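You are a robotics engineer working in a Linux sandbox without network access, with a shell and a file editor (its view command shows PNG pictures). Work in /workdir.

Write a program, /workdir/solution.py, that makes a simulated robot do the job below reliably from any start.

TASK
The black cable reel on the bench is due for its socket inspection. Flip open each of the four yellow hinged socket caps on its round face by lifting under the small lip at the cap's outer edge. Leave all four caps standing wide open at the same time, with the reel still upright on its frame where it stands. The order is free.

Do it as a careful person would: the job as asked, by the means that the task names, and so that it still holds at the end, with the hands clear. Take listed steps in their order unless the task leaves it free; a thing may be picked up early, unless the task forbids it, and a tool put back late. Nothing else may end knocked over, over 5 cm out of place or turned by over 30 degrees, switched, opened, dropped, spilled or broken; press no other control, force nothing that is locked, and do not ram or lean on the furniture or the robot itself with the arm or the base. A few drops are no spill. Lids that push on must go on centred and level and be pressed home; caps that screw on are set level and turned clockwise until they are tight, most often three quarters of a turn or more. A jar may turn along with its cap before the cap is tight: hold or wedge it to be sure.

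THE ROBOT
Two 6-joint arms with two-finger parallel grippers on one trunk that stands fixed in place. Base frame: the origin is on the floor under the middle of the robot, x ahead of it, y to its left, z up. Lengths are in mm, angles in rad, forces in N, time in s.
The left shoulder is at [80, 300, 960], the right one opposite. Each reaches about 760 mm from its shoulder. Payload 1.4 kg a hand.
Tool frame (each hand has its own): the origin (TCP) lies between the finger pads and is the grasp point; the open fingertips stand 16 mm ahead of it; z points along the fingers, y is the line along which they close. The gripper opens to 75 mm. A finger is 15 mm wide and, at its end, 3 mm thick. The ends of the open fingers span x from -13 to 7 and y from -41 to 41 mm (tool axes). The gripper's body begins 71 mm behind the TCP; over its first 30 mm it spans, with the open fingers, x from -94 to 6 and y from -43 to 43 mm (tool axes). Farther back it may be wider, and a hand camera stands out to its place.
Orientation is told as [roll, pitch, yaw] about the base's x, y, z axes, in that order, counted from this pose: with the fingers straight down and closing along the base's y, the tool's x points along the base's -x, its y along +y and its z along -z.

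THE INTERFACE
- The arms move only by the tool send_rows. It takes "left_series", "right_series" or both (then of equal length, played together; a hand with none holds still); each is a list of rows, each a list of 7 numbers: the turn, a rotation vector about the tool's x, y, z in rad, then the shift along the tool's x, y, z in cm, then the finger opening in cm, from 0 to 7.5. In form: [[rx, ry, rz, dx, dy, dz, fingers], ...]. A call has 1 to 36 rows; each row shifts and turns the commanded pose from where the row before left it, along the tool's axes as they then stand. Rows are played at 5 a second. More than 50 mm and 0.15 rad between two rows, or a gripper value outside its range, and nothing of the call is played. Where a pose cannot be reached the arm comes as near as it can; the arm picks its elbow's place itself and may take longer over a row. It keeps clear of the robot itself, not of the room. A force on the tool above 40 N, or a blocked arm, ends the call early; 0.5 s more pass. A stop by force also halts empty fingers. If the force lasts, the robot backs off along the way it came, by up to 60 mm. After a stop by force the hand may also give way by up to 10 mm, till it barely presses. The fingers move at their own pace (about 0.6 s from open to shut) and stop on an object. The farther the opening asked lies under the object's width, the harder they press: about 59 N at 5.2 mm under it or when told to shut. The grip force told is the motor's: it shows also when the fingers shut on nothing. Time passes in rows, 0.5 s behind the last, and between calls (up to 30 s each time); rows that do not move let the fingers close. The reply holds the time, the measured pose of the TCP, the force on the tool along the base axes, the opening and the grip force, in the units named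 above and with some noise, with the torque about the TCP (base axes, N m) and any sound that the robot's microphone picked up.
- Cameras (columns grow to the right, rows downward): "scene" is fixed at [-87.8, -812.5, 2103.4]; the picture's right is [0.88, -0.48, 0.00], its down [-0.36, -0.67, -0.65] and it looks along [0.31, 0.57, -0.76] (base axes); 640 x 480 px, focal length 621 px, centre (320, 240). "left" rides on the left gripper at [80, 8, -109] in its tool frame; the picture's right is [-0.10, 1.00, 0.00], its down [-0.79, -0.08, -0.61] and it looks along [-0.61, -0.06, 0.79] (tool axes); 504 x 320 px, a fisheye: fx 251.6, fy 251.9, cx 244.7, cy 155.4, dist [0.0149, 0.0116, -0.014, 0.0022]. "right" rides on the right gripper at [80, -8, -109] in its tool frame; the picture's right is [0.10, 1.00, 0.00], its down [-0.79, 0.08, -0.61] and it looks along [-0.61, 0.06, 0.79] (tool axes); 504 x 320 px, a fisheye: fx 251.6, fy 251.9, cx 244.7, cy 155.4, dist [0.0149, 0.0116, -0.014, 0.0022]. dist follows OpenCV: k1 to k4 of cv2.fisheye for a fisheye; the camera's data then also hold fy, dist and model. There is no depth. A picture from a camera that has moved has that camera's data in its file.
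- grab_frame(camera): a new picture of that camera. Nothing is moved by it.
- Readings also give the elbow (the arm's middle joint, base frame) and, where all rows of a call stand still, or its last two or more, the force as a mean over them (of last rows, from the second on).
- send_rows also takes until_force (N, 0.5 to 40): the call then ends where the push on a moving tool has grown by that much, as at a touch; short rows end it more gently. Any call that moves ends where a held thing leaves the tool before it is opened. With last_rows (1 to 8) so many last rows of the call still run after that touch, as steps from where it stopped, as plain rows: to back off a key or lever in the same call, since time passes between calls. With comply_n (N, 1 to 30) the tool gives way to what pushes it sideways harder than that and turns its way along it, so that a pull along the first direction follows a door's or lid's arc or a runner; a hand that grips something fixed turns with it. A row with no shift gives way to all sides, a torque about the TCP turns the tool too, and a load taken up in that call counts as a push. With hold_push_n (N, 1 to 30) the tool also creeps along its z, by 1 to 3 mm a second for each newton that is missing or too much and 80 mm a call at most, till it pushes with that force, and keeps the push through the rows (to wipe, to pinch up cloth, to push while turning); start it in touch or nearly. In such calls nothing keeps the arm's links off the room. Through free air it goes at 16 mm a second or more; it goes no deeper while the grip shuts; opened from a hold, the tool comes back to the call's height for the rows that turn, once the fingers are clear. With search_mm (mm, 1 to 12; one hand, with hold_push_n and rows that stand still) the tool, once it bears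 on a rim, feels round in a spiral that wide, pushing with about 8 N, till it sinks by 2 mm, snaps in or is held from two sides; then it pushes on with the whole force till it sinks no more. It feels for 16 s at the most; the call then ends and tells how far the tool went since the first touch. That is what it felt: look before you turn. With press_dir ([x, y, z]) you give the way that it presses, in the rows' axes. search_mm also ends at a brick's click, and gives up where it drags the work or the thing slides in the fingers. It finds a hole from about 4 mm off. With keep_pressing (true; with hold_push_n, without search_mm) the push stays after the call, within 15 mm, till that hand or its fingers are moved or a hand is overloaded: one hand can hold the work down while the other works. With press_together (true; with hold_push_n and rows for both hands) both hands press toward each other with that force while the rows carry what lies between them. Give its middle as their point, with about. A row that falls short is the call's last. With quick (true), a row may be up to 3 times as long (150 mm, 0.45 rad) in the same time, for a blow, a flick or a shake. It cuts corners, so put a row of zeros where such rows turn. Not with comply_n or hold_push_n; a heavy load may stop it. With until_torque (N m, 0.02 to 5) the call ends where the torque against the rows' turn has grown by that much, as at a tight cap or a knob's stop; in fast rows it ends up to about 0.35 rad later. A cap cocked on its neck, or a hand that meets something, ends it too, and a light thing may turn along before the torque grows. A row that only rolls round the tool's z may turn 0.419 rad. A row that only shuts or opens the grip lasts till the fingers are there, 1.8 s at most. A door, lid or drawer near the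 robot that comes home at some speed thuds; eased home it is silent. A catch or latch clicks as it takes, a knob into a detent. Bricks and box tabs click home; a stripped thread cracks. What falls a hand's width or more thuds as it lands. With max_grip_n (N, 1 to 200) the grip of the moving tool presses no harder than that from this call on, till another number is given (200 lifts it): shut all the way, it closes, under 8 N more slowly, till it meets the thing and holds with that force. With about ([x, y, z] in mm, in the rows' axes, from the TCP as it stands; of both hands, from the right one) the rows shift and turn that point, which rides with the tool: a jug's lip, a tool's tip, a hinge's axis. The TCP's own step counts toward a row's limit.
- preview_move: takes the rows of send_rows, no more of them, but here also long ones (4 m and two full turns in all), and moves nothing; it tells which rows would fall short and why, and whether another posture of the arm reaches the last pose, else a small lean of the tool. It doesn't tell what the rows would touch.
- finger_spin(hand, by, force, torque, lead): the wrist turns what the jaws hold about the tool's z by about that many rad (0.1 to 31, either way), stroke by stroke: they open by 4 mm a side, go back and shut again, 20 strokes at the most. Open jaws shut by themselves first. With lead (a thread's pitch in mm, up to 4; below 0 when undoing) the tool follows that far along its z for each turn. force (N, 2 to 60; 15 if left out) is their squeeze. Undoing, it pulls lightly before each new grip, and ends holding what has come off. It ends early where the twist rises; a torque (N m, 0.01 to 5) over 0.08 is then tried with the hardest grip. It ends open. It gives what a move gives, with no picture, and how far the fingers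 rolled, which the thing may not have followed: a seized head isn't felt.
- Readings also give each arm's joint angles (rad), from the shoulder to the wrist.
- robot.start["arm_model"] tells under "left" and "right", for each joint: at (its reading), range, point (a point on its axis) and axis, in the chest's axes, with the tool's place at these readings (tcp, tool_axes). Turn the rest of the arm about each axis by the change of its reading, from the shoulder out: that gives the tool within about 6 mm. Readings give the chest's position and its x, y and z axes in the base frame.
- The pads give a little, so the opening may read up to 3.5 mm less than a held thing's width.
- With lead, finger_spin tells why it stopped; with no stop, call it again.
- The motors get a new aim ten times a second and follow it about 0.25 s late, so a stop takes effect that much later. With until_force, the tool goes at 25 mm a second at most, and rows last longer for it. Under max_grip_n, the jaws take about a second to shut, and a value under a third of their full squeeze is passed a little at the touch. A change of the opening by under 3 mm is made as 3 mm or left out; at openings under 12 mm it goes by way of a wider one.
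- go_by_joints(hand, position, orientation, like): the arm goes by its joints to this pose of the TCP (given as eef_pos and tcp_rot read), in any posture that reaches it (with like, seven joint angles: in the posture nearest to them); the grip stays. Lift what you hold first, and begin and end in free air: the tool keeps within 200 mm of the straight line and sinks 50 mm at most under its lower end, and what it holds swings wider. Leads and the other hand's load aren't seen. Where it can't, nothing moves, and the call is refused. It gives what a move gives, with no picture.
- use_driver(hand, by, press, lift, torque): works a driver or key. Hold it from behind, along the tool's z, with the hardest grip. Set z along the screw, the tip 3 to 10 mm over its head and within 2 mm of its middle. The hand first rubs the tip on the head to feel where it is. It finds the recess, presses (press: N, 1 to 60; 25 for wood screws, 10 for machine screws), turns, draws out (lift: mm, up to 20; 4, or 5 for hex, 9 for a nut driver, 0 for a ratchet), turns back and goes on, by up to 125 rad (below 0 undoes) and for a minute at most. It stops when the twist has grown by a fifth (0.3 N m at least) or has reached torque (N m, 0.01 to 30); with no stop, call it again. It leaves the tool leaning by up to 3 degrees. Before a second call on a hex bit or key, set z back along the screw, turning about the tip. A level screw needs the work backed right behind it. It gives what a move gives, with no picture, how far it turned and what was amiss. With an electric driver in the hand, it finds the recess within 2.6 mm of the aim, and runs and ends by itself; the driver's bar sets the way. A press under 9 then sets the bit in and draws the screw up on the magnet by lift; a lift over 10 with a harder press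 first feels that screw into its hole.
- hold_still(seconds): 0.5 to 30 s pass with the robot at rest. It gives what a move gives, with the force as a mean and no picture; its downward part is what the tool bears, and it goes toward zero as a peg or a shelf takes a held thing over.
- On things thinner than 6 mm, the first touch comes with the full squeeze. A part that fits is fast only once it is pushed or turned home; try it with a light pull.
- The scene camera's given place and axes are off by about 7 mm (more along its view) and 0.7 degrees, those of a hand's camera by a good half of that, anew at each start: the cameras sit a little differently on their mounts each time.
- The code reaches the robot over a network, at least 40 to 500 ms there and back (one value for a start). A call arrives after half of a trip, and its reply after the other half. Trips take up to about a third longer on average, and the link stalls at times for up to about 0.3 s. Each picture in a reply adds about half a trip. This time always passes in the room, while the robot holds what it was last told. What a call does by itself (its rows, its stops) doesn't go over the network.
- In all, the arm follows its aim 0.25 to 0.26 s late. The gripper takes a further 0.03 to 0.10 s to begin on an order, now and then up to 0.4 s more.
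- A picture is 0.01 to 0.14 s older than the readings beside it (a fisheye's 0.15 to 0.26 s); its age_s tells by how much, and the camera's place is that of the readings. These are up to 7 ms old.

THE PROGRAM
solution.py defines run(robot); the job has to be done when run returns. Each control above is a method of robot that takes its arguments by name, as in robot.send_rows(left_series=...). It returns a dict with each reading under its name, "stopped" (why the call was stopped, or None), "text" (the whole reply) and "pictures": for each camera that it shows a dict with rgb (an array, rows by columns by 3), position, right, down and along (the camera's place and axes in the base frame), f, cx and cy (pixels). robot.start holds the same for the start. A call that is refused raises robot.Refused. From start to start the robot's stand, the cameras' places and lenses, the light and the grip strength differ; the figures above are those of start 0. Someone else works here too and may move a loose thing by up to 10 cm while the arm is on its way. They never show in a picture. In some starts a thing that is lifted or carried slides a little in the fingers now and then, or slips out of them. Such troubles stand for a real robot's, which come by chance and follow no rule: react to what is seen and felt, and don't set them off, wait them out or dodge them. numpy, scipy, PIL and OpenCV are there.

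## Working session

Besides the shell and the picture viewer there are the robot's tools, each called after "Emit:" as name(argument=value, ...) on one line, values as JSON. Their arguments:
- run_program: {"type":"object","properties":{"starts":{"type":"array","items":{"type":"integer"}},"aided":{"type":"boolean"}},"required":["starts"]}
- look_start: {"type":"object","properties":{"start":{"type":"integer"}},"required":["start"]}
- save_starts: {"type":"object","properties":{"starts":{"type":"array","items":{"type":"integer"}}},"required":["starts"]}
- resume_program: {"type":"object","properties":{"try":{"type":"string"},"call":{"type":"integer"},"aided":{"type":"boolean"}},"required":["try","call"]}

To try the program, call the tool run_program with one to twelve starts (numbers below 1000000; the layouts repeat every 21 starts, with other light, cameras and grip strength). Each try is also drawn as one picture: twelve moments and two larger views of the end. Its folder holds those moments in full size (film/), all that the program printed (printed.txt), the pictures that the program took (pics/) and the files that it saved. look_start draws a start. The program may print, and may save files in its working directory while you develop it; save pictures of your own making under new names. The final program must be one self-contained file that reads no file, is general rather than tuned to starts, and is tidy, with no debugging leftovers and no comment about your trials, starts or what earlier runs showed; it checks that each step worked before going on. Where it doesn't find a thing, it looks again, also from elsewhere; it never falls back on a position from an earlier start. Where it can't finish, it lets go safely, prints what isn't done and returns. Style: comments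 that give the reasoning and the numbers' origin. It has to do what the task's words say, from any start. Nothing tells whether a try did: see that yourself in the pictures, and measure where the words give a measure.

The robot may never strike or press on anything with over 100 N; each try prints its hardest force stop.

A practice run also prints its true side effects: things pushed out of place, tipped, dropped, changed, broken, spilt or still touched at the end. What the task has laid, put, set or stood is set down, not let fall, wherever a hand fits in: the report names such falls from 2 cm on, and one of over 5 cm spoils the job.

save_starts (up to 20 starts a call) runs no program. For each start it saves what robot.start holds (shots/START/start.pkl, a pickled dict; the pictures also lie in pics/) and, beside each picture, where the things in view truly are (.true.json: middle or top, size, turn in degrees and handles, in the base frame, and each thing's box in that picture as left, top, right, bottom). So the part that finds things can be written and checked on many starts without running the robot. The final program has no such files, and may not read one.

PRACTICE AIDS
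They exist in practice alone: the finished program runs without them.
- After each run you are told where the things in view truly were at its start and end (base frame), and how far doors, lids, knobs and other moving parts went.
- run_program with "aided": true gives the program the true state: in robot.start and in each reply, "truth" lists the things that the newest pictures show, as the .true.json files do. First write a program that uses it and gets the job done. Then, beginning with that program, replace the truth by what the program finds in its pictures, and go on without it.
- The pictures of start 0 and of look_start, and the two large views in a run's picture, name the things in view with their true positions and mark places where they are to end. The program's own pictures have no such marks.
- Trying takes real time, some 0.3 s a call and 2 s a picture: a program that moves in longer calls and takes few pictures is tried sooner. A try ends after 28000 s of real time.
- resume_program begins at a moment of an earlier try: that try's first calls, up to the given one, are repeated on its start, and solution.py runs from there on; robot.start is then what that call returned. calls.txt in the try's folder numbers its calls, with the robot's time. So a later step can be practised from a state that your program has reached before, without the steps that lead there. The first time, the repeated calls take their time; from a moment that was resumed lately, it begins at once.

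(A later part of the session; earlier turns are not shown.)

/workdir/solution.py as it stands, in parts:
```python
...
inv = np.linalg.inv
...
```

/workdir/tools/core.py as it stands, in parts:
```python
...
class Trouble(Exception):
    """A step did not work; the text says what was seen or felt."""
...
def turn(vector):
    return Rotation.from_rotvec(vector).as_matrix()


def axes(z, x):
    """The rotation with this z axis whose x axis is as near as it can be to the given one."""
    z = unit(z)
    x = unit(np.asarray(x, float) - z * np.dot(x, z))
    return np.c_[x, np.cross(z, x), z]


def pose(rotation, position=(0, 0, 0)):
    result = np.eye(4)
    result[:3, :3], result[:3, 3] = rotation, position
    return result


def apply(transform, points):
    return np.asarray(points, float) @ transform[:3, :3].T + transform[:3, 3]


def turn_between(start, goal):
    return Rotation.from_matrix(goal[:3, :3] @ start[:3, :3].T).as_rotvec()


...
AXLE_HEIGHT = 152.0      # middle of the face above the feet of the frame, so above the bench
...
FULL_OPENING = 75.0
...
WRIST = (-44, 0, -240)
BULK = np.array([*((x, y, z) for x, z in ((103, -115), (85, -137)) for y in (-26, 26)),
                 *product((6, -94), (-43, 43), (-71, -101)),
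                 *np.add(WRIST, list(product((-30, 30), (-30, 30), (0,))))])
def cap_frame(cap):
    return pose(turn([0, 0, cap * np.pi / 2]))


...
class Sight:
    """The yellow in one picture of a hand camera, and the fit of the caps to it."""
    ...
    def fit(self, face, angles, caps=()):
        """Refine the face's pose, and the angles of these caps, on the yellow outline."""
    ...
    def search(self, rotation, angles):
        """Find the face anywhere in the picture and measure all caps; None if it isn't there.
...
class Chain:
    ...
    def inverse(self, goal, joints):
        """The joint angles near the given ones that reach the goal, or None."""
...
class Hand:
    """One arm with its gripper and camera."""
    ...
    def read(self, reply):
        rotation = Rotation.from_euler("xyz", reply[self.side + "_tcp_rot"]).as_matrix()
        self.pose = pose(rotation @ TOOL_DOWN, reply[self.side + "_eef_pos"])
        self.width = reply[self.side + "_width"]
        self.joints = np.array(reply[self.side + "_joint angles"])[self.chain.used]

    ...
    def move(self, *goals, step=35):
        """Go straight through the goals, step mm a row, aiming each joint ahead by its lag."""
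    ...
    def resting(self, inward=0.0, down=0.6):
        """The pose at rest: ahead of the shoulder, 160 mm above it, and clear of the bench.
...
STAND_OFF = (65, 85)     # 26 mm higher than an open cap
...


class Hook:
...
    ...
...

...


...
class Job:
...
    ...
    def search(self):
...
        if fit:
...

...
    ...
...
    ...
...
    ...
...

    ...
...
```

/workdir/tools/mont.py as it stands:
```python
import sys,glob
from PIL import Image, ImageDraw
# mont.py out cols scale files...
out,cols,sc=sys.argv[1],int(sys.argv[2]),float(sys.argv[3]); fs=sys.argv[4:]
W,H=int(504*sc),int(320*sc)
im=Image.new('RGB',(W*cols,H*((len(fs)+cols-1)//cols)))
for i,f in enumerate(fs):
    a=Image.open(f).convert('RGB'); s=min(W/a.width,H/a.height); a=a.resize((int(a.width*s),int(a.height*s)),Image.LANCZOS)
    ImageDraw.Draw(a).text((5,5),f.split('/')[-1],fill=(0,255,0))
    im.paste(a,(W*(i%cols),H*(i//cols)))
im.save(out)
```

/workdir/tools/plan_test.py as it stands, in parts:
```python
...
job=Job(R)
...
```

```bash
# The tip is aimed at this radius about the hinge, 15 mm inside the lip's end. The arm yields by
# about 0.4 N a mm, so the lip is pressed with 6 N until the tip is under it: enough for the pad
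# to carry it through the cap's snap, and half of what would slide the reel.
SWEEP_RADIUS = 44
SWEEP_END = 98           # the caps stop at 95 degrees; the tip bears on that with about 4 N
WIDE_OPEN = 85           # the stop, less twice the error of a measured angle

# Ways to hold the hand, best first: (tilt, lean, opening). Tilt turns the fingers from the
# face's normal so that they point under the lip. At 40 degrees and 50 mm the idle finger also
# passes over caps that are open already. Lean swings the hand sideways, away from its camera.
# Over the bench, only little tilt, much lean and the full opening leave room for the hand.
HOLDS = [(40, 0, 50), (40, 15, 50), (40, -15, 50), (30, 0, 50), (30, 15, 50), (30, -15, 50),
         (30, 30, 50), (20, 35, 75), (20, 45, 75), (15, 35, 75)]


def round_hinge(angle, radius, under=0.0):
    """The place at this radius along a cap at this angle, and so far under it or on the hub."""
    cos, sin = np.cos(np.radians(angle)), np.sin(np.radians(angle))
    return np.array([HINGE + radius * cos + under * sin, max(HUB, radius * sin - under * cos)])


class Hook:
    """The outer finger of a hand held to one cap, and the places that its tip goes through."""

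    def __init__(self, cap, angle, hold, camera_side):
        tilt, lean, self.opening = hold
        self.cap, self.angle = cap, angle
        self.backward = np.array([np.tan(np.radians(tilt)), 1])      # along the finger
        self.rotation = (axes((-self.backward[0], 0, -1), (0, camera_side, 0))
                         @ turn([0, np.radians(lean), 0]))
        # The finger's end is an edge from x = -10 to 5. The more it leans, the nearer to its
        # lower corner is the part that gets under the lip.
        self.tip = np.array([-2.5 - 0.13 * lean,
                             np.sign(self.rotation[0, 1]) * self.opening / 2, 17.5])
        # The way in: from 4 mm beyond the lip's end to just past the lip, well under it.
        self.entry, self.inside = round_hinge(angle, 63, 7), round_hinge(angle, 50, 7)

    def over_entry(self, height):
        return self.entry + height * self.backward

    def tool_at(self, face, place):
        """The tool's pose with the tip at this place, in line with the middle of the lip."""
        position = (place[0], 0, place[1]) - self.rotation @ self.tip
        return face @ cap_frame(self.cap) @ pose(self.rotation, position)

    def tip_of(self, face, tool):
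        """Where the tip is, as (out, across, up), with the tool at this pose."""
        return apply(inv(face @ cap_frame(self.cap)) @ tool, self.tip)

    def key_poses(self, face):
        places = (STAND_OFF, self.over_entry(25), self.entry, round_hinge(SWEEP_END, SWEEP_RADIUS))
        return [self.tool_at(face, place) for place in places]


# ---------------------------------------------------------------------------- the job

TRIES = 5                # for each cap


class Job:
    """What is known of the reel, and the steps of the work on it."""

    def __init__(self, robot):
        self.hands = [Hand(robot, "left"), Hand(robot, "right")]
        self.hand = None         # the one that is away from its resting pose
        # Until it is seen, the face is only taken to be turned to the robot, its caps shut.
        self.face, self.angles = pose(axes((-1, 0, 0), (0, 0, 1))), np.zeros(4)

    def use(self, hand):
        """Make this hand (or none) the working one; the other goes back to rest."""
        if self.hand not in (None, hand):
            self.hand.opening = FULL_OPENING
            self.hand.move(self.hand.resting())
        self.hand = hand

    def search(self):
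        """Look for the face from where the hand is. Tells whether it was found."""
        fit = self.hand.look().search(self.face[:3, :3], self.angles)
        if fit:
            self.face, self.angles = fit.face, fit.angles
        return fit is not None

    def find(self):
        """Look round from the resting poses, with either hand, until the face is seen."""
        for slopes, hand in product(((0.4, 0.6), (0, 0.8), (0.8, 0.9), (0.3, 0.3)), self.hands):
            self.use(hand)
            hand.move(hand.resting(*slopes))
            if self.search():
                return
        raise Trouble("the reel's face is not to be seen")

    def front_view(self):
        """The pose with the most room in the joints that puts the camera on the face's axis.

        From there no cap hides another. The camera is 150 mm behind the fingertips, so from
        230 mm on they are clear of open caps. The slopes keep the face between or below them.
        """
        hand, normal = self.hand, self.face[:3, 2]
        views = []
        for distance, inward, down in product((260, 230), (0, 0.3), (0.4, 0.7)):
            ahead = -normal + inward * hand.outward * np.cross((0, 0, 1), normal) - (0, 0, down)
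            rotation = axes(ahead, (0, 0, -1))
            camera = self.face[:3, 3] + distance * normal
            views.append(pose(rotation, camera - rotation @ hand.mount[:3, 3]))
        # More room than 0.2 rad is of no use; of views that have it, the first is taken.
        return max(views, key=lambda view: min(0.2, hand.chain.room([view], hand.joints)))

    def inspect(self):
        """Measure the face and all four caps from the front, finding the reel anew if need be."""
        for _ in range(4):
            expected = self.face[:3, 3]
            self.hand.opening = FULL_OPENING
            self.hand.move(self.front_view())
            if not self.search():
                self.find()
            elif norm(self.face[:3, 3] - expected) < 30:     # near enough to the axis
                return
        raise Trouble("the caps are not to be made out from the front")

    def plan(self, cap):
        """The hand and the hook for a cap: the best hold that the joints and the bench allow."""
        bench = self.face[2, 3] - AXLE_HEIGHT
        options = []
        for (rank, hold), camera_side in product(enumerate(HOLDS), (1, -1)):
            hook = Hook(cap, self.angles[cap], hold, camera_side)
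            poses = hook.key_poses(self.face)
            clearance = min(apply(tool, BULK)[:, 2].min() for tool in poses) - bench
            for hand in self.hands:
                # No arm reaches far across the robot's middle, where the other one rests.
                if clearance > 8 and hand.outward * apply(poses[0], WRIST)[1] > -50:
                    room = hand.chain.room(poses, hand.joints)
                    # 0.12 rad covers the readings' error of 6 degrees, and 20 mm the camera's
                    # swing by that error. Among holds that have both, the rank decides.
                    score = min(room / 0.12, clearance / 20, 1) - rank / 50
                    options.append((score + (hand is self.hand) / 100, hand, hook))
        score, hand, hook = max(options, key=lambda option: option[0], default=(0, None, None))
        if score <= 0:
            raise Trouble("it is out of reach")
        return hand, hook

    def lead(self, hook, places, step, cap_moves=False):
        """Lead the tip through the places and look. Gives how far it is off the last of them."""
        self.hand.move(*(hook.tool_at(self.face, place) for place in places), step=step)
        sight, caps = self.hand.look(), [hook.cap] if cap_moves else []
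        fit = sight.fit(self.face, sight.scan(self.face, self.angles, caps), caps)
        if fit.mismatch > MOST_MISMATCH:
            fit = sight.search(self.face[:3, :3], self.angles)
        # The readings' errors shift the face by up to 25 mm between two postures.
        if fit is None or norm(fit.face[:3, 3] - self.face[:3, 3]) > 30:
            raise Trouble("the face is not seen where it was")
        self.face, self.angles = fit.face, fit.angles
        return np.abs(hook.tip_of(self.face, self.hand.pose) - (places[-1][0], 0, places[-1][1]))

    def reach(self, hook, place, step, tolerance):
        """Steer the tip to a place in free air."""
        if not any(self.lead(hook, [place], step).max() < tolerance for _ in range(4)):
            raise Trouble("the fingertip does not come to its place")

    def enter(self, hook):
        """Bring the tip to the lip's end, in steps that get shorter and finer."""
        self.reach(hook, STAND_OFF, 35, 12)
        self.reach(hook, hook.over_entry(25), 20, 6)
        for _ in range(3):
            self.reach(hook, hook.over_entry(12), 8, 3.5)    # just over the lip's top
            # The 15 mm wide finger has to overlap the 16 mm wide lip well, and be lower than
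            # its underside, which is 5 mm over the hub.
            if np.all(self.lead(hook, [hook.entry], 5) < (6, 4, 4)):
                return
        raise Trouble("the fingertip does not get down beside the lip")

    def lift(self, hook):
        """Slide under the lip and swing the cap up, checking on the way that it follows."""
        places, done = [hook.inside], hook.angle
        for end in (hook.angle + 25, hook.angle + 55):
            if end < WIDE_OPEN:
                places += [round_hinge(a, SWEEP_RADIUS) for a in np.arange(end, done, -5)[::-1]]
                self.lead(hook, places, 5, cap_moves=True)
                # The soft arm lets the cap trail by up to 10 degrees; 5 more for measuring.
                if self.angles[hook.cap] < end - 15:
                    raise Trouble("the cap does not follow the finger")
                places, done = [], end
        places += [round_hinge(a, SWEEP_RADIUS) for a in np.arange(SWEEP_END, done, -5)[::-1]]
        self.hand.move(*(hook.tool_at(self.face, place) for place in places), step=5)
        self.angles[hook.cap] = 95       # a first guess for the inspection that follows

    def withdraw(self, hook):
        """Take the tip out from under the cap, at whatever angle that is, then off the face."""
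        out, _, up = hook.tip_of(self.face, self.hand.pose)
        if up < STAND_OFF[1] - 12:
            clear = (min(out + 25, 86), max(up + 6, 12))     # 86 is 7 mm beyond a shut lip
            self.hand.move(hook.tool_at(self.face, clear), hook.tool_at(self.face, STAND_OFF),
                           step=12)

    def open_cap(self, cap):
        hand, hook = self.plan(cap)
        if hand is not self.hand:
            # The readings of each arm are off in their own way, so this one looks for itself.
            self.use(hand)
            self.inspect()
        hand.opening = hook.opening
        try:
            self.enter(hook)
            self.lift(hook)
        finally:
            self.withdraw(hook)

    def names(self):
        """The caps by name, in the order of work.

        The lowest needs the most room and goes first, then the one opposite: the hand can be
        tilted little at these two, and its idle finger would not pass between open side caps.
        """
        lowest = min(range(4), key=lambda cap: (self.face @ cap_frame(cap))[2, 0])
        return {name: (lowest + quarters) % 4
                for name, quarters in (("bottom", 0), ("top", 2), ("left", 3), ("right", 1))}

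    def work(self):
        """Open one cap after the other until an inspection shows all four wide open."""
        for hand in self.hands:
            hand.prepare()
        self.find()
        tries = np.zeros(4, int)
        while True:
            self.inspect()
            waiting = [(name, cap) for name, cap in self.names().items()
                       if self.angles[cap] < WIDE_OPEN and tries[cap] < TRIES]
            if not waiting:
                return
            name, cap = waiting[0]
            tries[cap] += 1
            try:
                self.open_cap(cap)
            except Trouble as trouble:
                print(f"The {name} cap, try {tries[cap]}: {trouble}.")


def run(robot):
    job = Job(robot)
    for step in (job.work, lambda: job.use(None)):
        try:
            step()
        except (Trouble, robot.Refused) as trouble:
            print(f"Cannot go on: {trouble}.")
    angles = {name: round(job.angles[cap]) for name, cap in job.names().items()}
    undone = [name for name, angle in angles.items() if angle < WIDE_OPEN]
    print(f"Not opened: {', '.join(undone)}." if undone else "All four caps stand wide open.",
          f"Angles last seen: {angles}")
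EOF
cat > tools/plan_test.py <<'EOF'
import sys,pickle,time; sys.path.insert(0,'tools')
from core import *
np.set_printoptions(precision=2,suppress=True,linewidth=200)
class R: start=pickle.load(open('shots/0/start.pkl','rb'))
job=Job(R)
print(job.hands[0].chain.low,job.hands[0].chain.high)
for h in job.hands:
    h.joints=h.chain.inverse(h.resting(),h.joints); h.pose=h.resting(); print(h.joints)
    print([round(h.chain.room([h.resting(*s)],h.joints),2) for s in ((0, 0.2), (0.3, 0.1), (0.5, 0.4), (0.2, 0.8),(0.4, 0.6), (0, 0.8), (0.8, 0.9), (0.3, 0.3))])
for x,y in [(561,80),(611,80),(661,80),(461,80),(511,80),(761,80),(561,180),(561,-20),(661,180),(661,-20),(490,150),(490,10)]:
    job.face=pose(axes([-1,0,0],[0,-.264,.965]),(x,y,1052.3)); out=[]
    for h in job.hands:
        job.hand=h; v=job.front_view(); out.append(f'{h.chain.room(between(h.resting(),v,35),h.joints):.2f} d{x-(v@h.mount)[0,3]:.0f}')
    job.hand=job.hands[0]; t=time.time()
    for name,cap in job.names().items():
        try:
            h,k=job.plan(cap); job.hand=h; P=k.key_poses(job.face); v=job.front_view(); j=h.chain.inverse(v,h.joints)
            tilt=np.degrees(np.arctan(k.backward[0])); lean=(-2.5-k.tip[0])/.13
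            out.append(f'| {name[0]}:{h.side[0]} {tilt:.0f},{lean:.0f} cam{"dn" if P[0][2,0]<0 else "up"} r{h.chain.room(P,h.joints):.2f} c{min(apply(p,BULK)[:,2].min() for p in P)-900:.0f} tr{h.chain.room(between(v,P[0],35),j) if j is not None else -9:.2f}')
        except Trouble as e: out.append('| '+name+' none')
    print(x,y,*out,f'{time.time()-t:.1f}s')
EOF
python3 tools/plan_test.py
```

```text
[-2.58 -1.54  0.03 -1.54  0.03 -2.06] [3.02 2.06 3.05 1.54 3.11 2.06]
[ 0.12 -0.61  1.99  0.73  1.68  0.06]
[np.float64(0.66), np.float64(0.6), np.float64(0.85), np.float64(0.64), np.float64(0.79), np.float64(0.64), np.float64(0.49), np.float64(0.75)]
[ 0.12 -0.61  1.99  0.73  1.68  0.06]
[np.float64(0.65), np.float64(0.6), np.float64(0.85), np.float64(0.64), np.float64(0.79), np.float64(0.64), np.float64(0.49), np.float64(0.75)]
561 80 0.83 d260 0.62 d260 | b:l 20,45 camdn r0.34 c21 tr0.37 | t:l 40,0 camup r0.18 c146 tr0.51 | l:l 40,0 camdn r0.72 c66 tr0.72 | r:r 40,15 camdn r0.85 c31 tr0.71 0.3s
611 80 0.88 d260 0.69 d260 | b:l 20,45 camdn r0.43 c21 tr0.43 | t:l 40,0 camdn r0.22 c168 tr0.22 | l:l 40,0 camdn r0.89 c66 tr0.89 | r:r 40,15 camdn r0.91 c31 tr0.79 0.3s
661 80 0.88 d260 0.62 d260 | b:l 20,45 camdn r0.51 c21 tr0.51 | t:l 30,0 camdn r0.40 c149 tr0.40 | l:l 40,0 camdn r0.95 c66 tr1.06 | r:r 40,15 camdn r0.97 c31 tr0.86 0.3s
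461 80 0.61 d260 0.47 d260 | b:l 20,45 camdn r0.19 c21 tr0.20 | t:l 40,0 camup r0.26 c146 tr0.32 | l:l 40,0 camdn r0.49 c66 tr0.49 | r:r 40,15 camdn r0.58 c31 tr0.53 0.3s
511 80 0.73 d260 0.54 d260 | b:l 20,45 camdn r0.25 c21 tr0.34 | t:l 40,0 camup r0.29 c146 tr0.44 | l:l 40,0 camdn r0.59 c66 tr0.59 | r:r 40,15 camdn r0.70 c31 tr0.62 0.3s
761 80 0.89 d260 -1.00 d260 | b:l 20,45 camdn r0.64 c21 tr0.75 | top none | l:l 40,0 camdn r0.74 c66 tr1.02 | right none 0.4s
561 180 0.90 d260 -1.00 d260 | b:l 20,45 camdn r0.32 c21 tr0.33 | t:l 40,0 camup r0.60 c146 tr0.75 | l:l 40,0 camdn r0.67 c66 tr0.71 | r:r 40,15 camdn r0.94 c31 tr-9.00 0.4s
561 -20 0.68 d260 0.73 d260 | b:l 20,45 camdn r0.41 c21 tr0.42 | t:r 40,0 camdn r0.59 c168 tr0.76 | l:l 40,0 camdn r0.86 c66 tr0.76 | r:r 40,15 camdn r0.66 c31 tr0.66 0.4s
661 180 0.91 d260 -1.00 d260 | b:l 20,45 camdn r0.49 c21 tr0.49 | t:l 40,0 camdn r0.47 c168 tr0.47 | l:l 40,0 camdn r0.72 c66 tr0.79 | r:l 40,15 camdn r0.16 c31 tr0.16 0.4s
661 -20 0.83 d260 0.87 d260 | b:l 20,45 camdn r0.57 c21 tr0.57 | t:r 30,-15 camdn r0.93 c136 tr0.91 | l:l 40,0 camdn r1.17 c66 tr0.92 | r:r 40,15 camdn r0.93 c31 tr0.93 0.4s
490 150 0.83 d260 0.47 d260 | b:l 20,45 camdn r0.20 c21 tr0.28 | t:l 40,0 camup r0.50 c146 tr0.56 | l:l 40,0 camdn r0.53 c66 tr0.53 | r:r 40,15 camdn r0.85 c31 tr0.54 0.4s
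490 10 0.58 d260 0.56 d260 | b:l 20,45 camdn r0.26 c21 tr0.35 | t:r 40,0 camdn r0.58 c168 tr0.60 | l:l 40,0 camdn r0.62 c66 tr0.62 | r:r 40,15 camdn r0.49 c31 tr0.49 0.3s
```

```bash
cd /workdir && ls runs/008_start0/film && ls runs/008_start0/pics | tail -30 | tr '\n' ' ' && python3 tools/mont.py view/a.png 3 1 runs/008_start0/pics/011_left.png runs/008_start0/pics/016_left.png runs/008_start0/pics/023_left.png $(ls runs/008_start0/pics/*_right.png | sed -n '3p;9p') $(ls runs/008_start0/pics/*_right.png | tail -1)
```

```text
00_0s.png
01_14s.png
02_25s.png
03_31s.png
04_42s.png
05_53s.png
06_69s.png
07_81s.png
08_95s.png
09_100s.png
10_113s.png
11_124s.png
111_left.json 111_left.png 115_right.json 115_right.png 117_right.json 117_right.png 120_right.json 120_right.png 122_right.json 122_right.png 124_right.json 124_right.png 126_right.json 126_right.png 129_right.json 129_right.png 131_right.json 131_right.png 133_right.json 133_right.png 135_right.json 135_right.png 138_right.json 138_right.png 140_right.json 140_right.png 142_right.json 142_right.png 146_right.json 146_right.png 
```

View /workdir/view/a.png

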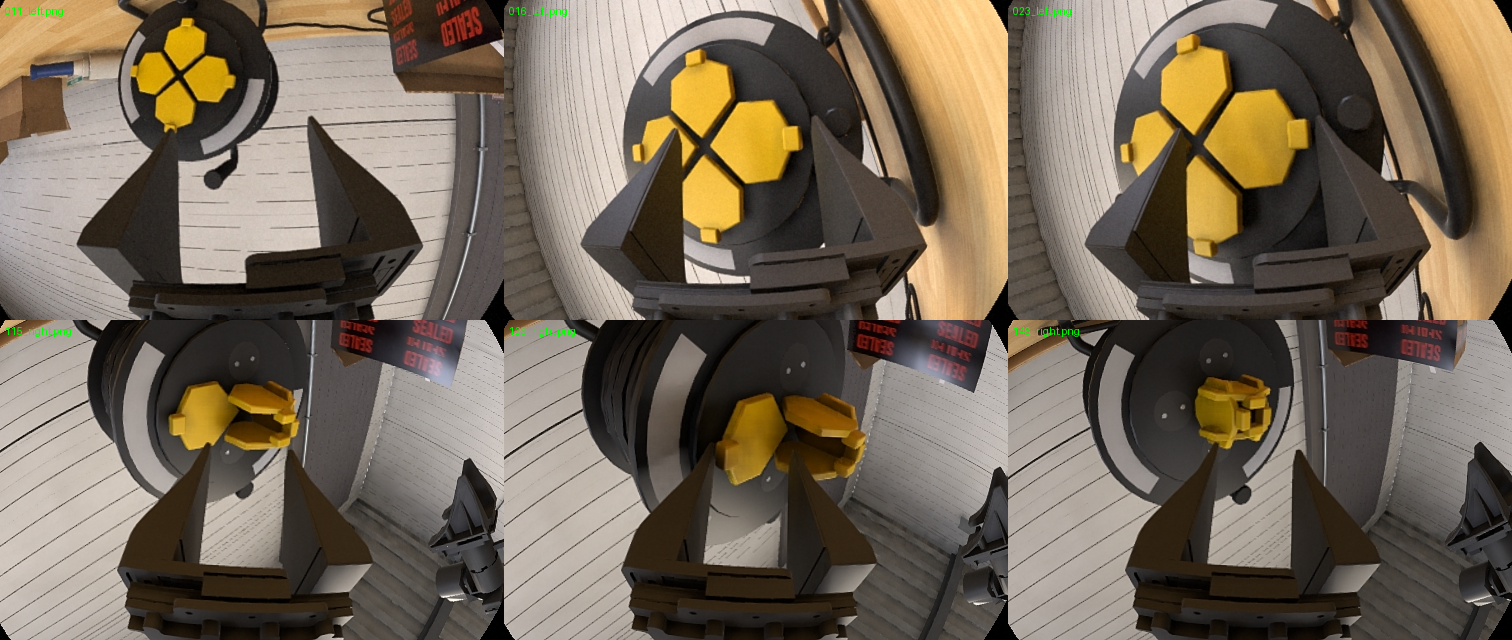

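View /workdir/runs/008_start0/film.png

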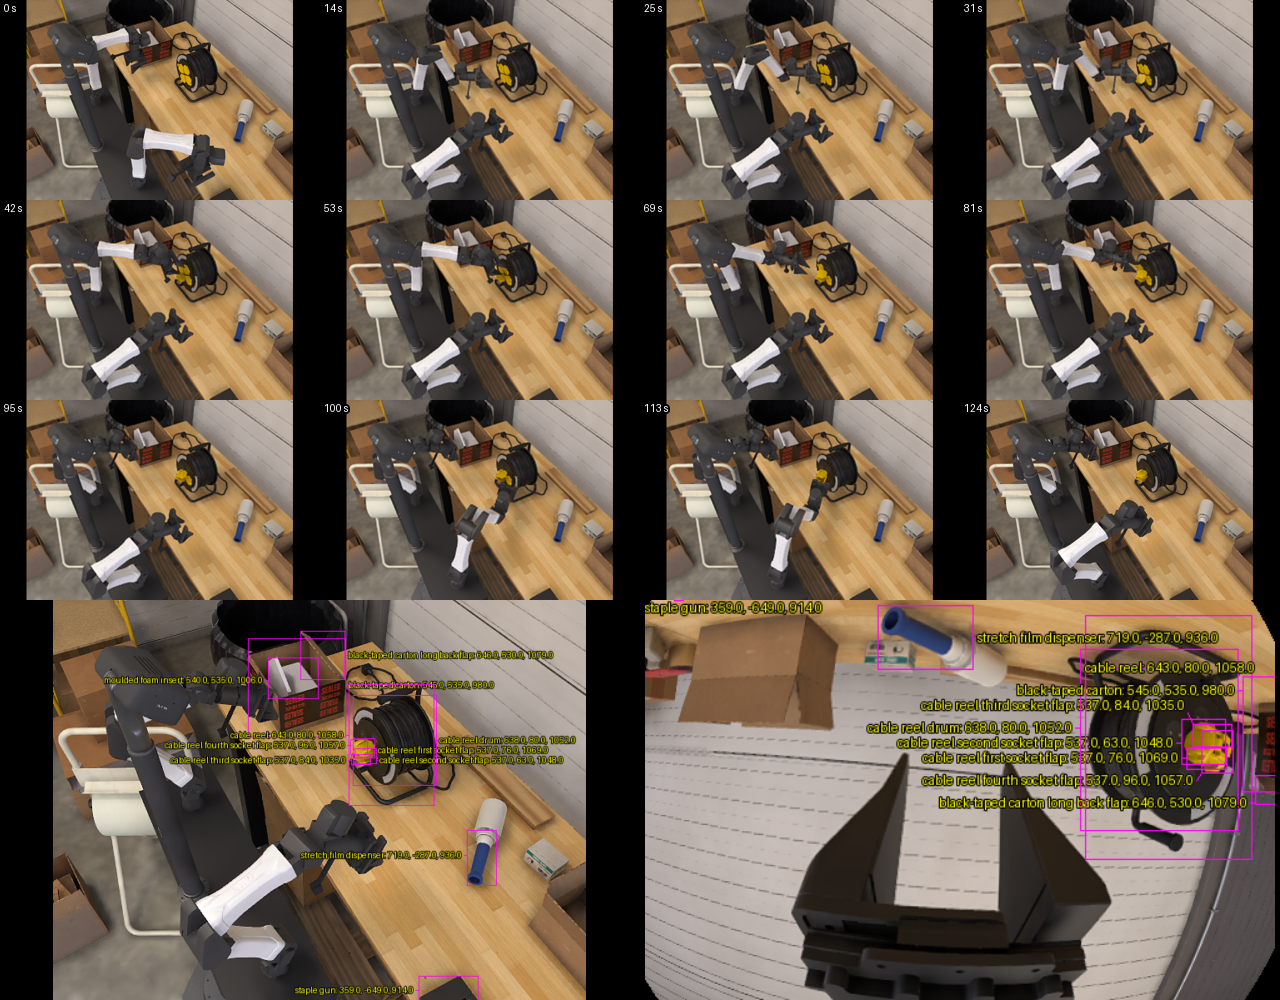

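```bash
cd /workdir && python3 - <<'EOF'
import re
s=open('tools/core.py').read()
def rep(a,b):
    global s
    assert s.count(a)==1,(s.count(a),a)
    s=s.replace(a,b)
rep('''(30, 30, 50), (20, 35, 75), (20, 45, 75), (15, 35, 75)]''','''(30, 30, 50), (20, 35, 75), (20, 40, 75), (15, 40, 75)]''')
rep('''        self.backward = np.array([np.tan(np.radians(tilt)), 1])      # along the finger
        self.rotation = (axes((-self.backward[0], 0, -1), (0, camera_side, 0))
                         @ turn([0, np.radians(lean), 0]))''','''        slope = np.tan(np.radians(tilt))
        self.rotation = axes((-slope, 0, -1), (0, camera_side, 0)) @ turn([0, np.radians(lean), 0])''')
rep('''        # The way in: from 4 mm beyond the lip's end to just past the lip, well under it.
        self.entry, self.inside = round_hinge(angle, 63, 7), round_hinge(angle, 50, 7)

    def over_entry(self, height):
        return self.entry + height * self.backward
''','''        # The way in leads along the finger from the height of the lip's top to 4 mm beyond its
        # end and well below it, and from there in under the lip. It goes no farther out, where
        # the reel has its crank.
        self.entry, self.inside = round_hinge(angle, 63, 7), round_hinge(angle, 50, 7)
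        self.near = self.entry + (12 * slope, 12)
        self.above = self.near + (0, 16)
''')
rep('''places = (STAND_OFF, self.over_entry(25), self.entry,''','''places = (STAND_OFF, self.above, self.entry,''')
rep('''self.reach(hook, hook.over_entry(25), 20, 6)''','''self.reach(hook, hook.above, 20, 6)''')
rep('''self.reach(hook, hook.over_entry(12), 8, 3.5)    # just over the lip's top''','''self.reach(hook, hook.near, 8, 3.5)''')
a=s.index('    def front_view(self):'); b=s.index('    def lead(self')
s=s[:a]+'''    def front_view(self):
        """A hand, best the working one, and a pose that puts its camera on the face's axis.

        From there no cap hides another. The camera is 150 mm from the fingertips, so from
        230 mm on they are clear of open caps. The slopes keep the face between or below them.
        """
        normal, options = self.face[:3, 2], []
        for hand, distance, inward, down in product(self.hands, (260, 230), (0, 0.4), (0.4, 0.7)):
            ahead = -normal + inward * hand.outward * np.cross((0, 0, 1), normal) - (0, 0, down)
            rotation = axes(ahead, (0, 0, -1))
            camera = self.face[:3, 3] + distance * normal
            view = pose(rotation, camera - rotation @ hand.mount[:3, 3])
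            room = hand.chain.room([view], hand.joints)
            options.append(((min(room, JOINT_ROOM), hand is self.hand), hand, view))
        return max(options, key=lambda option: option[0])[1:]

    def inspect(self):
        """Measure the face and all four caps from the front, finding the reel anew if need be."""
        for _ in range(4):
            expected = self.face[:3, 3]
            hand, view = self.front_view()
            self.use(hand)
            hand.move(view)
            if not self.search():
                self.find()
            elif norm(self.face[:3, 3] - expected) < SHIFT:
                self.opened = self.angles >= WIDE_OPEN
                return
        raise Trouble("the caps are not to be made out from the front")

    def plan(self, cap):
        """The hand and the hook for a cap: the best hold that the joints and the bench allow."""
        bench = self.face[2, 3] - AXLE_HEIGHT
        options = []
        for (rank, hold), camera_side in product(enumerate(HOLDS), (1, -1)):
            hook = Hook(cap, self.angles[cap], hold, camera_side)
            poses = hook.key_poses(self.face)
            clearance = min(apply(tool, BULK)[:, 2].min() for tool in poses) - bench
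            for hand in self.hands:
                # No wrist goes far across the robot's middle, where the other arm rests.
                if hand.outward * apply(poses[0], WRIST)[1] > -50:
                    room = hand.chain.room(poses, hand.joints)
                    # Among the holds that have all the room they need, the rank decides.
                    score = min(room / JOINT_ROOM, clearance / BENCH_ROOM, 1) - rank / 50
                    options.append(((score, hand is self.hand, room), hand, hook))
        (score, *_), hand, hook = max(options, key=lambda option: option[0])
        if score <= 0:
            raise Trouble("it is out of reach")
        return hand, hook

'''+s[b:]
rep('''        # The readings' errors shift the face by up to 25 mm between two postures.
        if fit is None or norm(fit.face[:3, 3] - self.face[:3, 3]) > 30:''','''        if fit is None or norm(fit.face[:3, 3] - self.face[:3, 3]) > SHIFT:''')
rep('''        if hand is not self.hand:
            # The readings of each arm are off in their own way, so this one looks for itself.
            self.use(hand)
            self.inspect()
        hand.opening = hook.opening
''','''        self.use(hand)
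        hand.opening = hook.opening
''')
rep('''        if self.hand not in (None, hand):
            self.hand.opening = FULL_OPENING
            self.hand.move(self.hand.resting())
        self.hand = hand''','''        if self.hand:
            self.hand.opening = FULL_OPENING
            if self.hand is not hand:
                self.hand.move(self.hand.resting())
        self.hand = hand''')
rep('''TRIES = 5                # for each cap
''','''TRIES = 5                # for each cap
# The readings are off by up to 6 degrees, and differently in each posture. So much room is kept
# in the joints and under the hand, and so far the face may seem to shift without being moved.
JOINT_ROOM, BENCH_ROOM, SHIFT = 0.15, 15, 40
''')
rep('''np.zeros(4)

    def use''','''np.zeros(4)
        self.opened = np.zeros(4, bool)      # as of the last inspection

    def use''')
rep('''if self.angles[cap] < WIDE_OPEN and tries[cap] < TRIES]''','''if not self.opened[cap] and tries[cap] < TRIES]''')
a=s.index("    angles = {name: round")
s=s[:a]+'''    undone = [name for name, cap in job.names().items() if not job.opened[cap]]
    print(f"Caps not seen wide open: {', '.join(undone)}." if undone
          else "All four caps stand wide open.")
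'''
open('tools/core.py','w').write(s)
t=open('tools/plan_test.py').read()
t=t.replace("job.hand=h; v=job.front_view(); out.append(f'{h.chain.room","job.hand=h; h,v=job.front_view(); out.append(f'{h.side[0]} {h.chain.room")
t=t.replace("v=job.front_view(); j=h.chain.inverse(v,h.joints)","v=job.front_view()[1] if h is prev else h.resting(); j=h.chain.inverse(v,h.joints)").replace("h,k=job.plan(cap);","prev=job.hand; h,k=job.plan(cap);")
t=t.replace("tilt=np.degrees(np.arctan(k.backward[0]))","tilt=np.degrees(np.arctan((k.near-k.entry)[0]/12))")
open('tools/plan_test.py','w').write(t)
EOF
python3 tools/plan_test.py | tail -12
cat > tools/shim.py <<'EOF'


# ======================================================= development logging only
import time as _time
np.set_printoptions(precision=1,suppress=True,linewidth=250)
_LOG=open('log.txt','w'); _S={'truth':'','n':0,'clock':0,'force':None}
def _log(*a): print(f"{_S['clock']:6.1f}",*a,file=_LOG,flush=True)
def _truth(reply):
    d={t['name']:t for t in reply.get('truth',[])}
    if not d: return ''
    return 'TRUE '+str([d.get(f'cable reel {k} socket flap',{}).get('now') for k in ('first','fourth','third','second')]+[d.get('cable reel drum',{}).get('now')]+[d.get('cable reel',{}).get('centre')])
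def _picture(self):
    g=self.robot.grab_frame(camera=self.side); _S['truth']=_truth(g); _S['n']+=1
    return g['pictures'][self.side]
Hand.picture=_picture
_read=Hand.read
def _read2(self,reply):
    _read(self,reply); _S['clock']=reply.get('clock',0); _S['force']=np.array(reply[self.side+'_wrist_force'])
    for l in reply.get('text','').split('\n'):
        if any(w in l for w in ('sound','short','click','thud','stopped','near as')): _log('   TEXT',l[:200])
Hand.read=_read2
_fm=fit_mount
def fit_mount(picture,grey,opening,mount):
    m,q=_fm(picture,grey,opening,mount); _log('mount',(inv(mount)@m)[:3,3],f'{q:.2f}'); return m,q
_fit=Sight.fit
def _fit2(self,*a):
    f=_fit(self,*a); _S['q']=f.mismatch; _S.setdefault('qs',[]).append(round(float(f.mismatch),3)); return f
Sight.fit=_fit2
_search=Sight.search
def _search2(self,r,a):
    _S['qs']=[]; t=_time.process_time(); f=_search(self,r,a)
    _log(f"SEARCH pic{_S['n']}",None if f is None else (f.face[:3,3],f.face[:3,0].round(2).tolist(),f.angles,round(float(f.mismatch),3)),_S['qs'],_S['truth'],f'{_time.process_time()-t:.1f}s'); return f
Sight.search=_search2
_plan=Job.plan
def _plan2(self,cap):
    h,k=_plan(self,cap); P=k.key_poses(self.face)
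    _log(f'=== cap {cap} at {k.angle:.0f}',h.side,f'tilt {np.degrees(np.arctan((k.near-k.entry)[0]/12)):.0f} lean {(-2.5-k.tip[0])/.13:.0f} cam {P[0][2,0]:.2f} room {h.chain.room(P,h.joints):.2f} clear {min(apply(p,BULK)[:,2].min() for p in P)-self.face[2,3]+152:.0f}'); return h,k
Job.plan=_plan2
_lead=Job.lead
def _lead2(self,hook,places,*a,**k):
    old=self.face
    try: return _lead(self,hook,places,*a,**k)
    finally:
        C=(self.face@cap_frame(hook.cap))[:3,:3]
        _log(f"pic{_S['n']} goal",np.array(places[-1],float),'tip',hook.tip_of(self.face,self.hand.pose),'read',hook.tip_of(old,self.hand.pose),'rot',np.degrees(turn_between(old,self.face)),'F',C.T@_S['force'],f"q {_S['q']:.3f}",self.angles,_S['truth'])
Job.lead=_lead2
_wd=Job.withdraw
def _wd2(self,hook):
    C=(self.face@cap_frame(hook.cap))[:3,:3]
    _log('withdraw from',hook.tip_of(self.face,self.hand.pose),'F',C.T@_S['force']); _wd(self,hook)
Job.withdraw=_wd2
EOF
cat tools/core.py tools/shim.py > solution.py && python3 -c "import solution" && rm -f log.txt
```

```text
561 80 l 0.83 d260 r 0.62 d260 | b:l 20,35 camdn r0.17 c18 tr0.18 | t:l 40,0 camup r0.33 c146 tr0.51 | l:l 40,0 camdn r0.72 c66 tr0.72 | r:r 40,15 camdn r0.85 c34 tr0.77 0.5s
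611 80 l 0.88 d260 r 0.69 d260 | b:l 20,35 camdn r0.24 c18 tr0.24 | t:l 40,0 camdn r0.22 c168 tr0.22 | l:l 40,0 camdn r0.89 c66 tr0.89 | r:r 40,15 camdn r0.91 c34 tr0.86 0.5s
661 80 l 0.88 d260 r 0.62 d260 | b:l 20,35 camdn r0.33 c18 tr0.33 | t:l 30,0 camdn r0.40 c149 tr0.40 | l:l 40,0 camdn r0.97 c66 tr1.06 | r:r 40,15 camdn r0.97 c34 tr0.92 0.6s
461 80 l 0.61 d260 r 0.47 d260 | b:l 15,40 camdn r0.18 c37 tr0.18 | t:l 40,0 camup r0.32 c146 tr0.32 | l:l 40,0 camdn r0.49 c66 tr0.49 | r:r 40,15 camdn r0.58 c34 tr0.58 0.5s
511 80 l 0.73 d260 r 0.54 d260 | b:l 20,40 camdn r0.17 c22 tr0.24 | t:l 40,0 camup r0.36 c146 tr0.44 | l:l 40,0 camdn r0.59 c66 tr0.59 | r:r 40,15 camdn r0.70 c34 tr0.68 0.6s
761 80 l 0.89 d260 l 0.89 d260 | b:l 20,35 camdn r0.56 c18 tr0.56 | top none | l:l 40,0 camdn r0.74 c66 tr1.02 | r:r 30,0 camdn r0.74 c9 tr0.74 0.7s
561 180 l 0.90 d260 l 0.90 d260 | b:l 20,40 camdn r0.22 c22 tr0.22 | t:l 40,0 camup r0.65 c146 tr0.75 | l:l 40,0 camdn r0.70 c66 tr0.71 | r:r 40,15 camdn r0.94 c34 tr0.88 0.7s
561 -20 l 0.68 d260 r 0.73 d260 | b:l 20,35 camdn r0.25 c18 tr0.25 | t:r 40,0 camdn r0.65 c168 tr0.79 | l:l 40,0 camdn r0.86 c66 tr0.82 | r:r 40,15 camdn r0.66 c34 tr0.65 0.5s
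661 180 l 0.91 d260 l 0.91 d260 | b:l 20,35 camdn r0.29 c18 tr0.29 | t:l 40,0 camdn r0.47 c168 tr0.47 | l:l 40,0 camdn r0.74 c66 tr0.79 | r:l 40,15 camdn r0.16 c34 tr0.16 0.8s
661 -20 l 0.83 d260 r 0.87 d260 | b:l 20,35 camdn r0.41 c18 tr0.41 | t:r 30,-15 camdn r0.92 c136 tr0.87 | l:l 40,0 camdn r1.19 c66 tr0.93 | r:r 40,15 camdn r0.93 c34 tr0.88 0.6s
490 150 l 0.83 d260 r 0.47 d260 | b:l 15,40 camdn r0.25 c37 tr0.25 | t:l 40,0 camup r0.55 c146 tr0.56 | l:l 40,0 camdn r0.53 c66 tr0.53 | r:r 40,15 camdn r0.85 c34 tr0.76 0.6s
490 10 l 0.58 d260 r 0.56 d260 | b:l 20,40 camdn r0.19 c22 tr0.25 | t:r 40,0 camdn r0.63 c168 tr0.70 | l:l 40,0 camdn r0.62 c66 tr0.62 | r:r 40,15 camdn r0.49 c34 tr0.49 0.8s
```

Emit:
run_program(starts=[0], aided=true)

```text
start 0: the program ran to its end; ended at 236 s after 141 calls; force stops 0; side effects: none; picture: runs/009_start0/film.png
truly, at the start (base frame, mm): cable reel first socket flap middle [560.0, 68.0, 1096.0], turned to 0.1 degrees (shut 0.0, open 95.0); cable reel second socket flap middle [560.0, 36.0, 1041.0], turned to -0.0 degrees (shut 0.0, open 95.0); cable reel third socket flap middle [560.0, 91.0, 1009.0], turned to -0.0 degrees (shut 0.0, open 95.0); cable reel fourth socket flap middle [560.0, 123.0, 1064.0], turned to 0.0 degrees (shut 0.0, open 95.0); staple gun lever middle [288.0, -629.0, 914.0], turned to -0.0 degrees (shut 0.0, open 22.0); staple gun middle [359.0, -649.0, 914.0], turned -90.0 degrees; moulded foam insert middle [540.0, 535.0, 1006.0], turned -93.0 degrees; black-taped carton middle [545.0, 535.0, 980.0], turned -93.0 degrees; staple gun magazine slider middle [403.0, -753.0, 914.0], slid to 0.0 (shut 0.0, open 90.0); tall carton long front flap middle [344.0, 304.0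, 653.0], turned to 96.0 degrees (shut 0.0, open 190.0); cable reel drum middle [637.0, 80.0, 1052.0], turned to 0.2 degrees (shut 0.0, open 360.0); black-taped carton long back flap middle [646.0, 530.0, 1079.0], turned to 42.0 degrees (shut 0.0, open 190.0); cable reel middle [643.0, 80.0, 1058.0], turned -90.0 degrees
truly, at the end (base frame, mm): cable reel first socket flap middle [563.0, 68.0, 1095.0], turned to 0.0 degrees (shut 0.0, open 95.0); cable reel second socket flap middle [539.0, 65.0, 1047.0], turned to 95.0 degrees (shut 0.0, open 95.0); cable reel third socket flap middle [539.0, 87.0, 1036.0], turned to 94.5 degrees (shut 0.0, open 95.0); cable reel fourth socket flap middle [551.0, 120.0, 1065.0], turned to 31.8 degrees (shut 0.0, open 95.0); moulded foam insert middle [540.0, 535.0, 1006.0], turned -93.0 degrees; cable reel drum middle [640.0, 81.0, 1052.0], turned to 2.6 degrees (shut 0.0, open 360.0); black-taped carton middle [545.0, 535.0, 980.0], turned -93.0 degrees; black-taped carton long back flap middle [646.0, 530.0, 1079.0], turned to 42.0 degrees (shut 0.0, open 190.0); cable reel middle [646.0, 81.0, 1058.0], turned -90.0 degrees; stretch film dispenser middle [719.0, -287.0, 936.0], turned -52.0 degrees; staple gun middle [359.0, -649.0, 914.0], turned -90.0 degrees
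truly, parts that move: cable reel first socket flap turns from 0 (shut) to 95 (open) degrees: 0.1 at the start, 0 to 0.1 on the way, 0 at the end; cable reel second socket flap turns from 0 (shut) to 95 (open) degrees: -0 at the start, -0 to 95 on the way, 95 at the end; cable reel third socket flap turns from 0 (shut) to 95 (open) degrees: -0 at the start, -0 to 95 on the way, 94.5 at the end; cable reel fourth socket flap turns from 0 (shut) to 95 (open) degrees: 0 at the start, 0 to 31.8 on the way, 31.8 at the end; staple gun lever turns from 0 (shut) to 22 (open) degrees: -0 at the start, -0 to -0 on the way, -0 at the end; staple gun magazine slider slides from 0 (shut) to 90 (open) mm: 0 at the start, 0 to 0 on the way, 0 at the end; tall carton long front flap turns from 0 (shut) to 190 (open) degrees: 96 at the start, 96 to 96 on the way, 96 at the end; cable reel drum turns from 0 (shut) to 360 (open) degrees: 0.2 at the start, -1.6 to 2.8 on the way, 2.6 at the end
The top cap, try 1: the way is out of the left arm's reach.
The top cap, try 2: the way is out of the left arm's reach.
The top cap, try 3: the way is out of the left arm's reach.
The top cap, try 4: the way is out of the left arm's reach.
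The top cap, try 5: the way is out of the left arm's reach.
The left cap, try 1: the face is not seen where it was.
The left cap, try 2: the face is not seen where it was.
The left cap, try 3: the face is not seen where it was.
The left cap, try 4: the face is not seen where it was.
The left cap, try 5: the face is not seen where it was.
The right cap, try 1: the cap does not follow the finger.
Caps not seen wide open: top, left.
```

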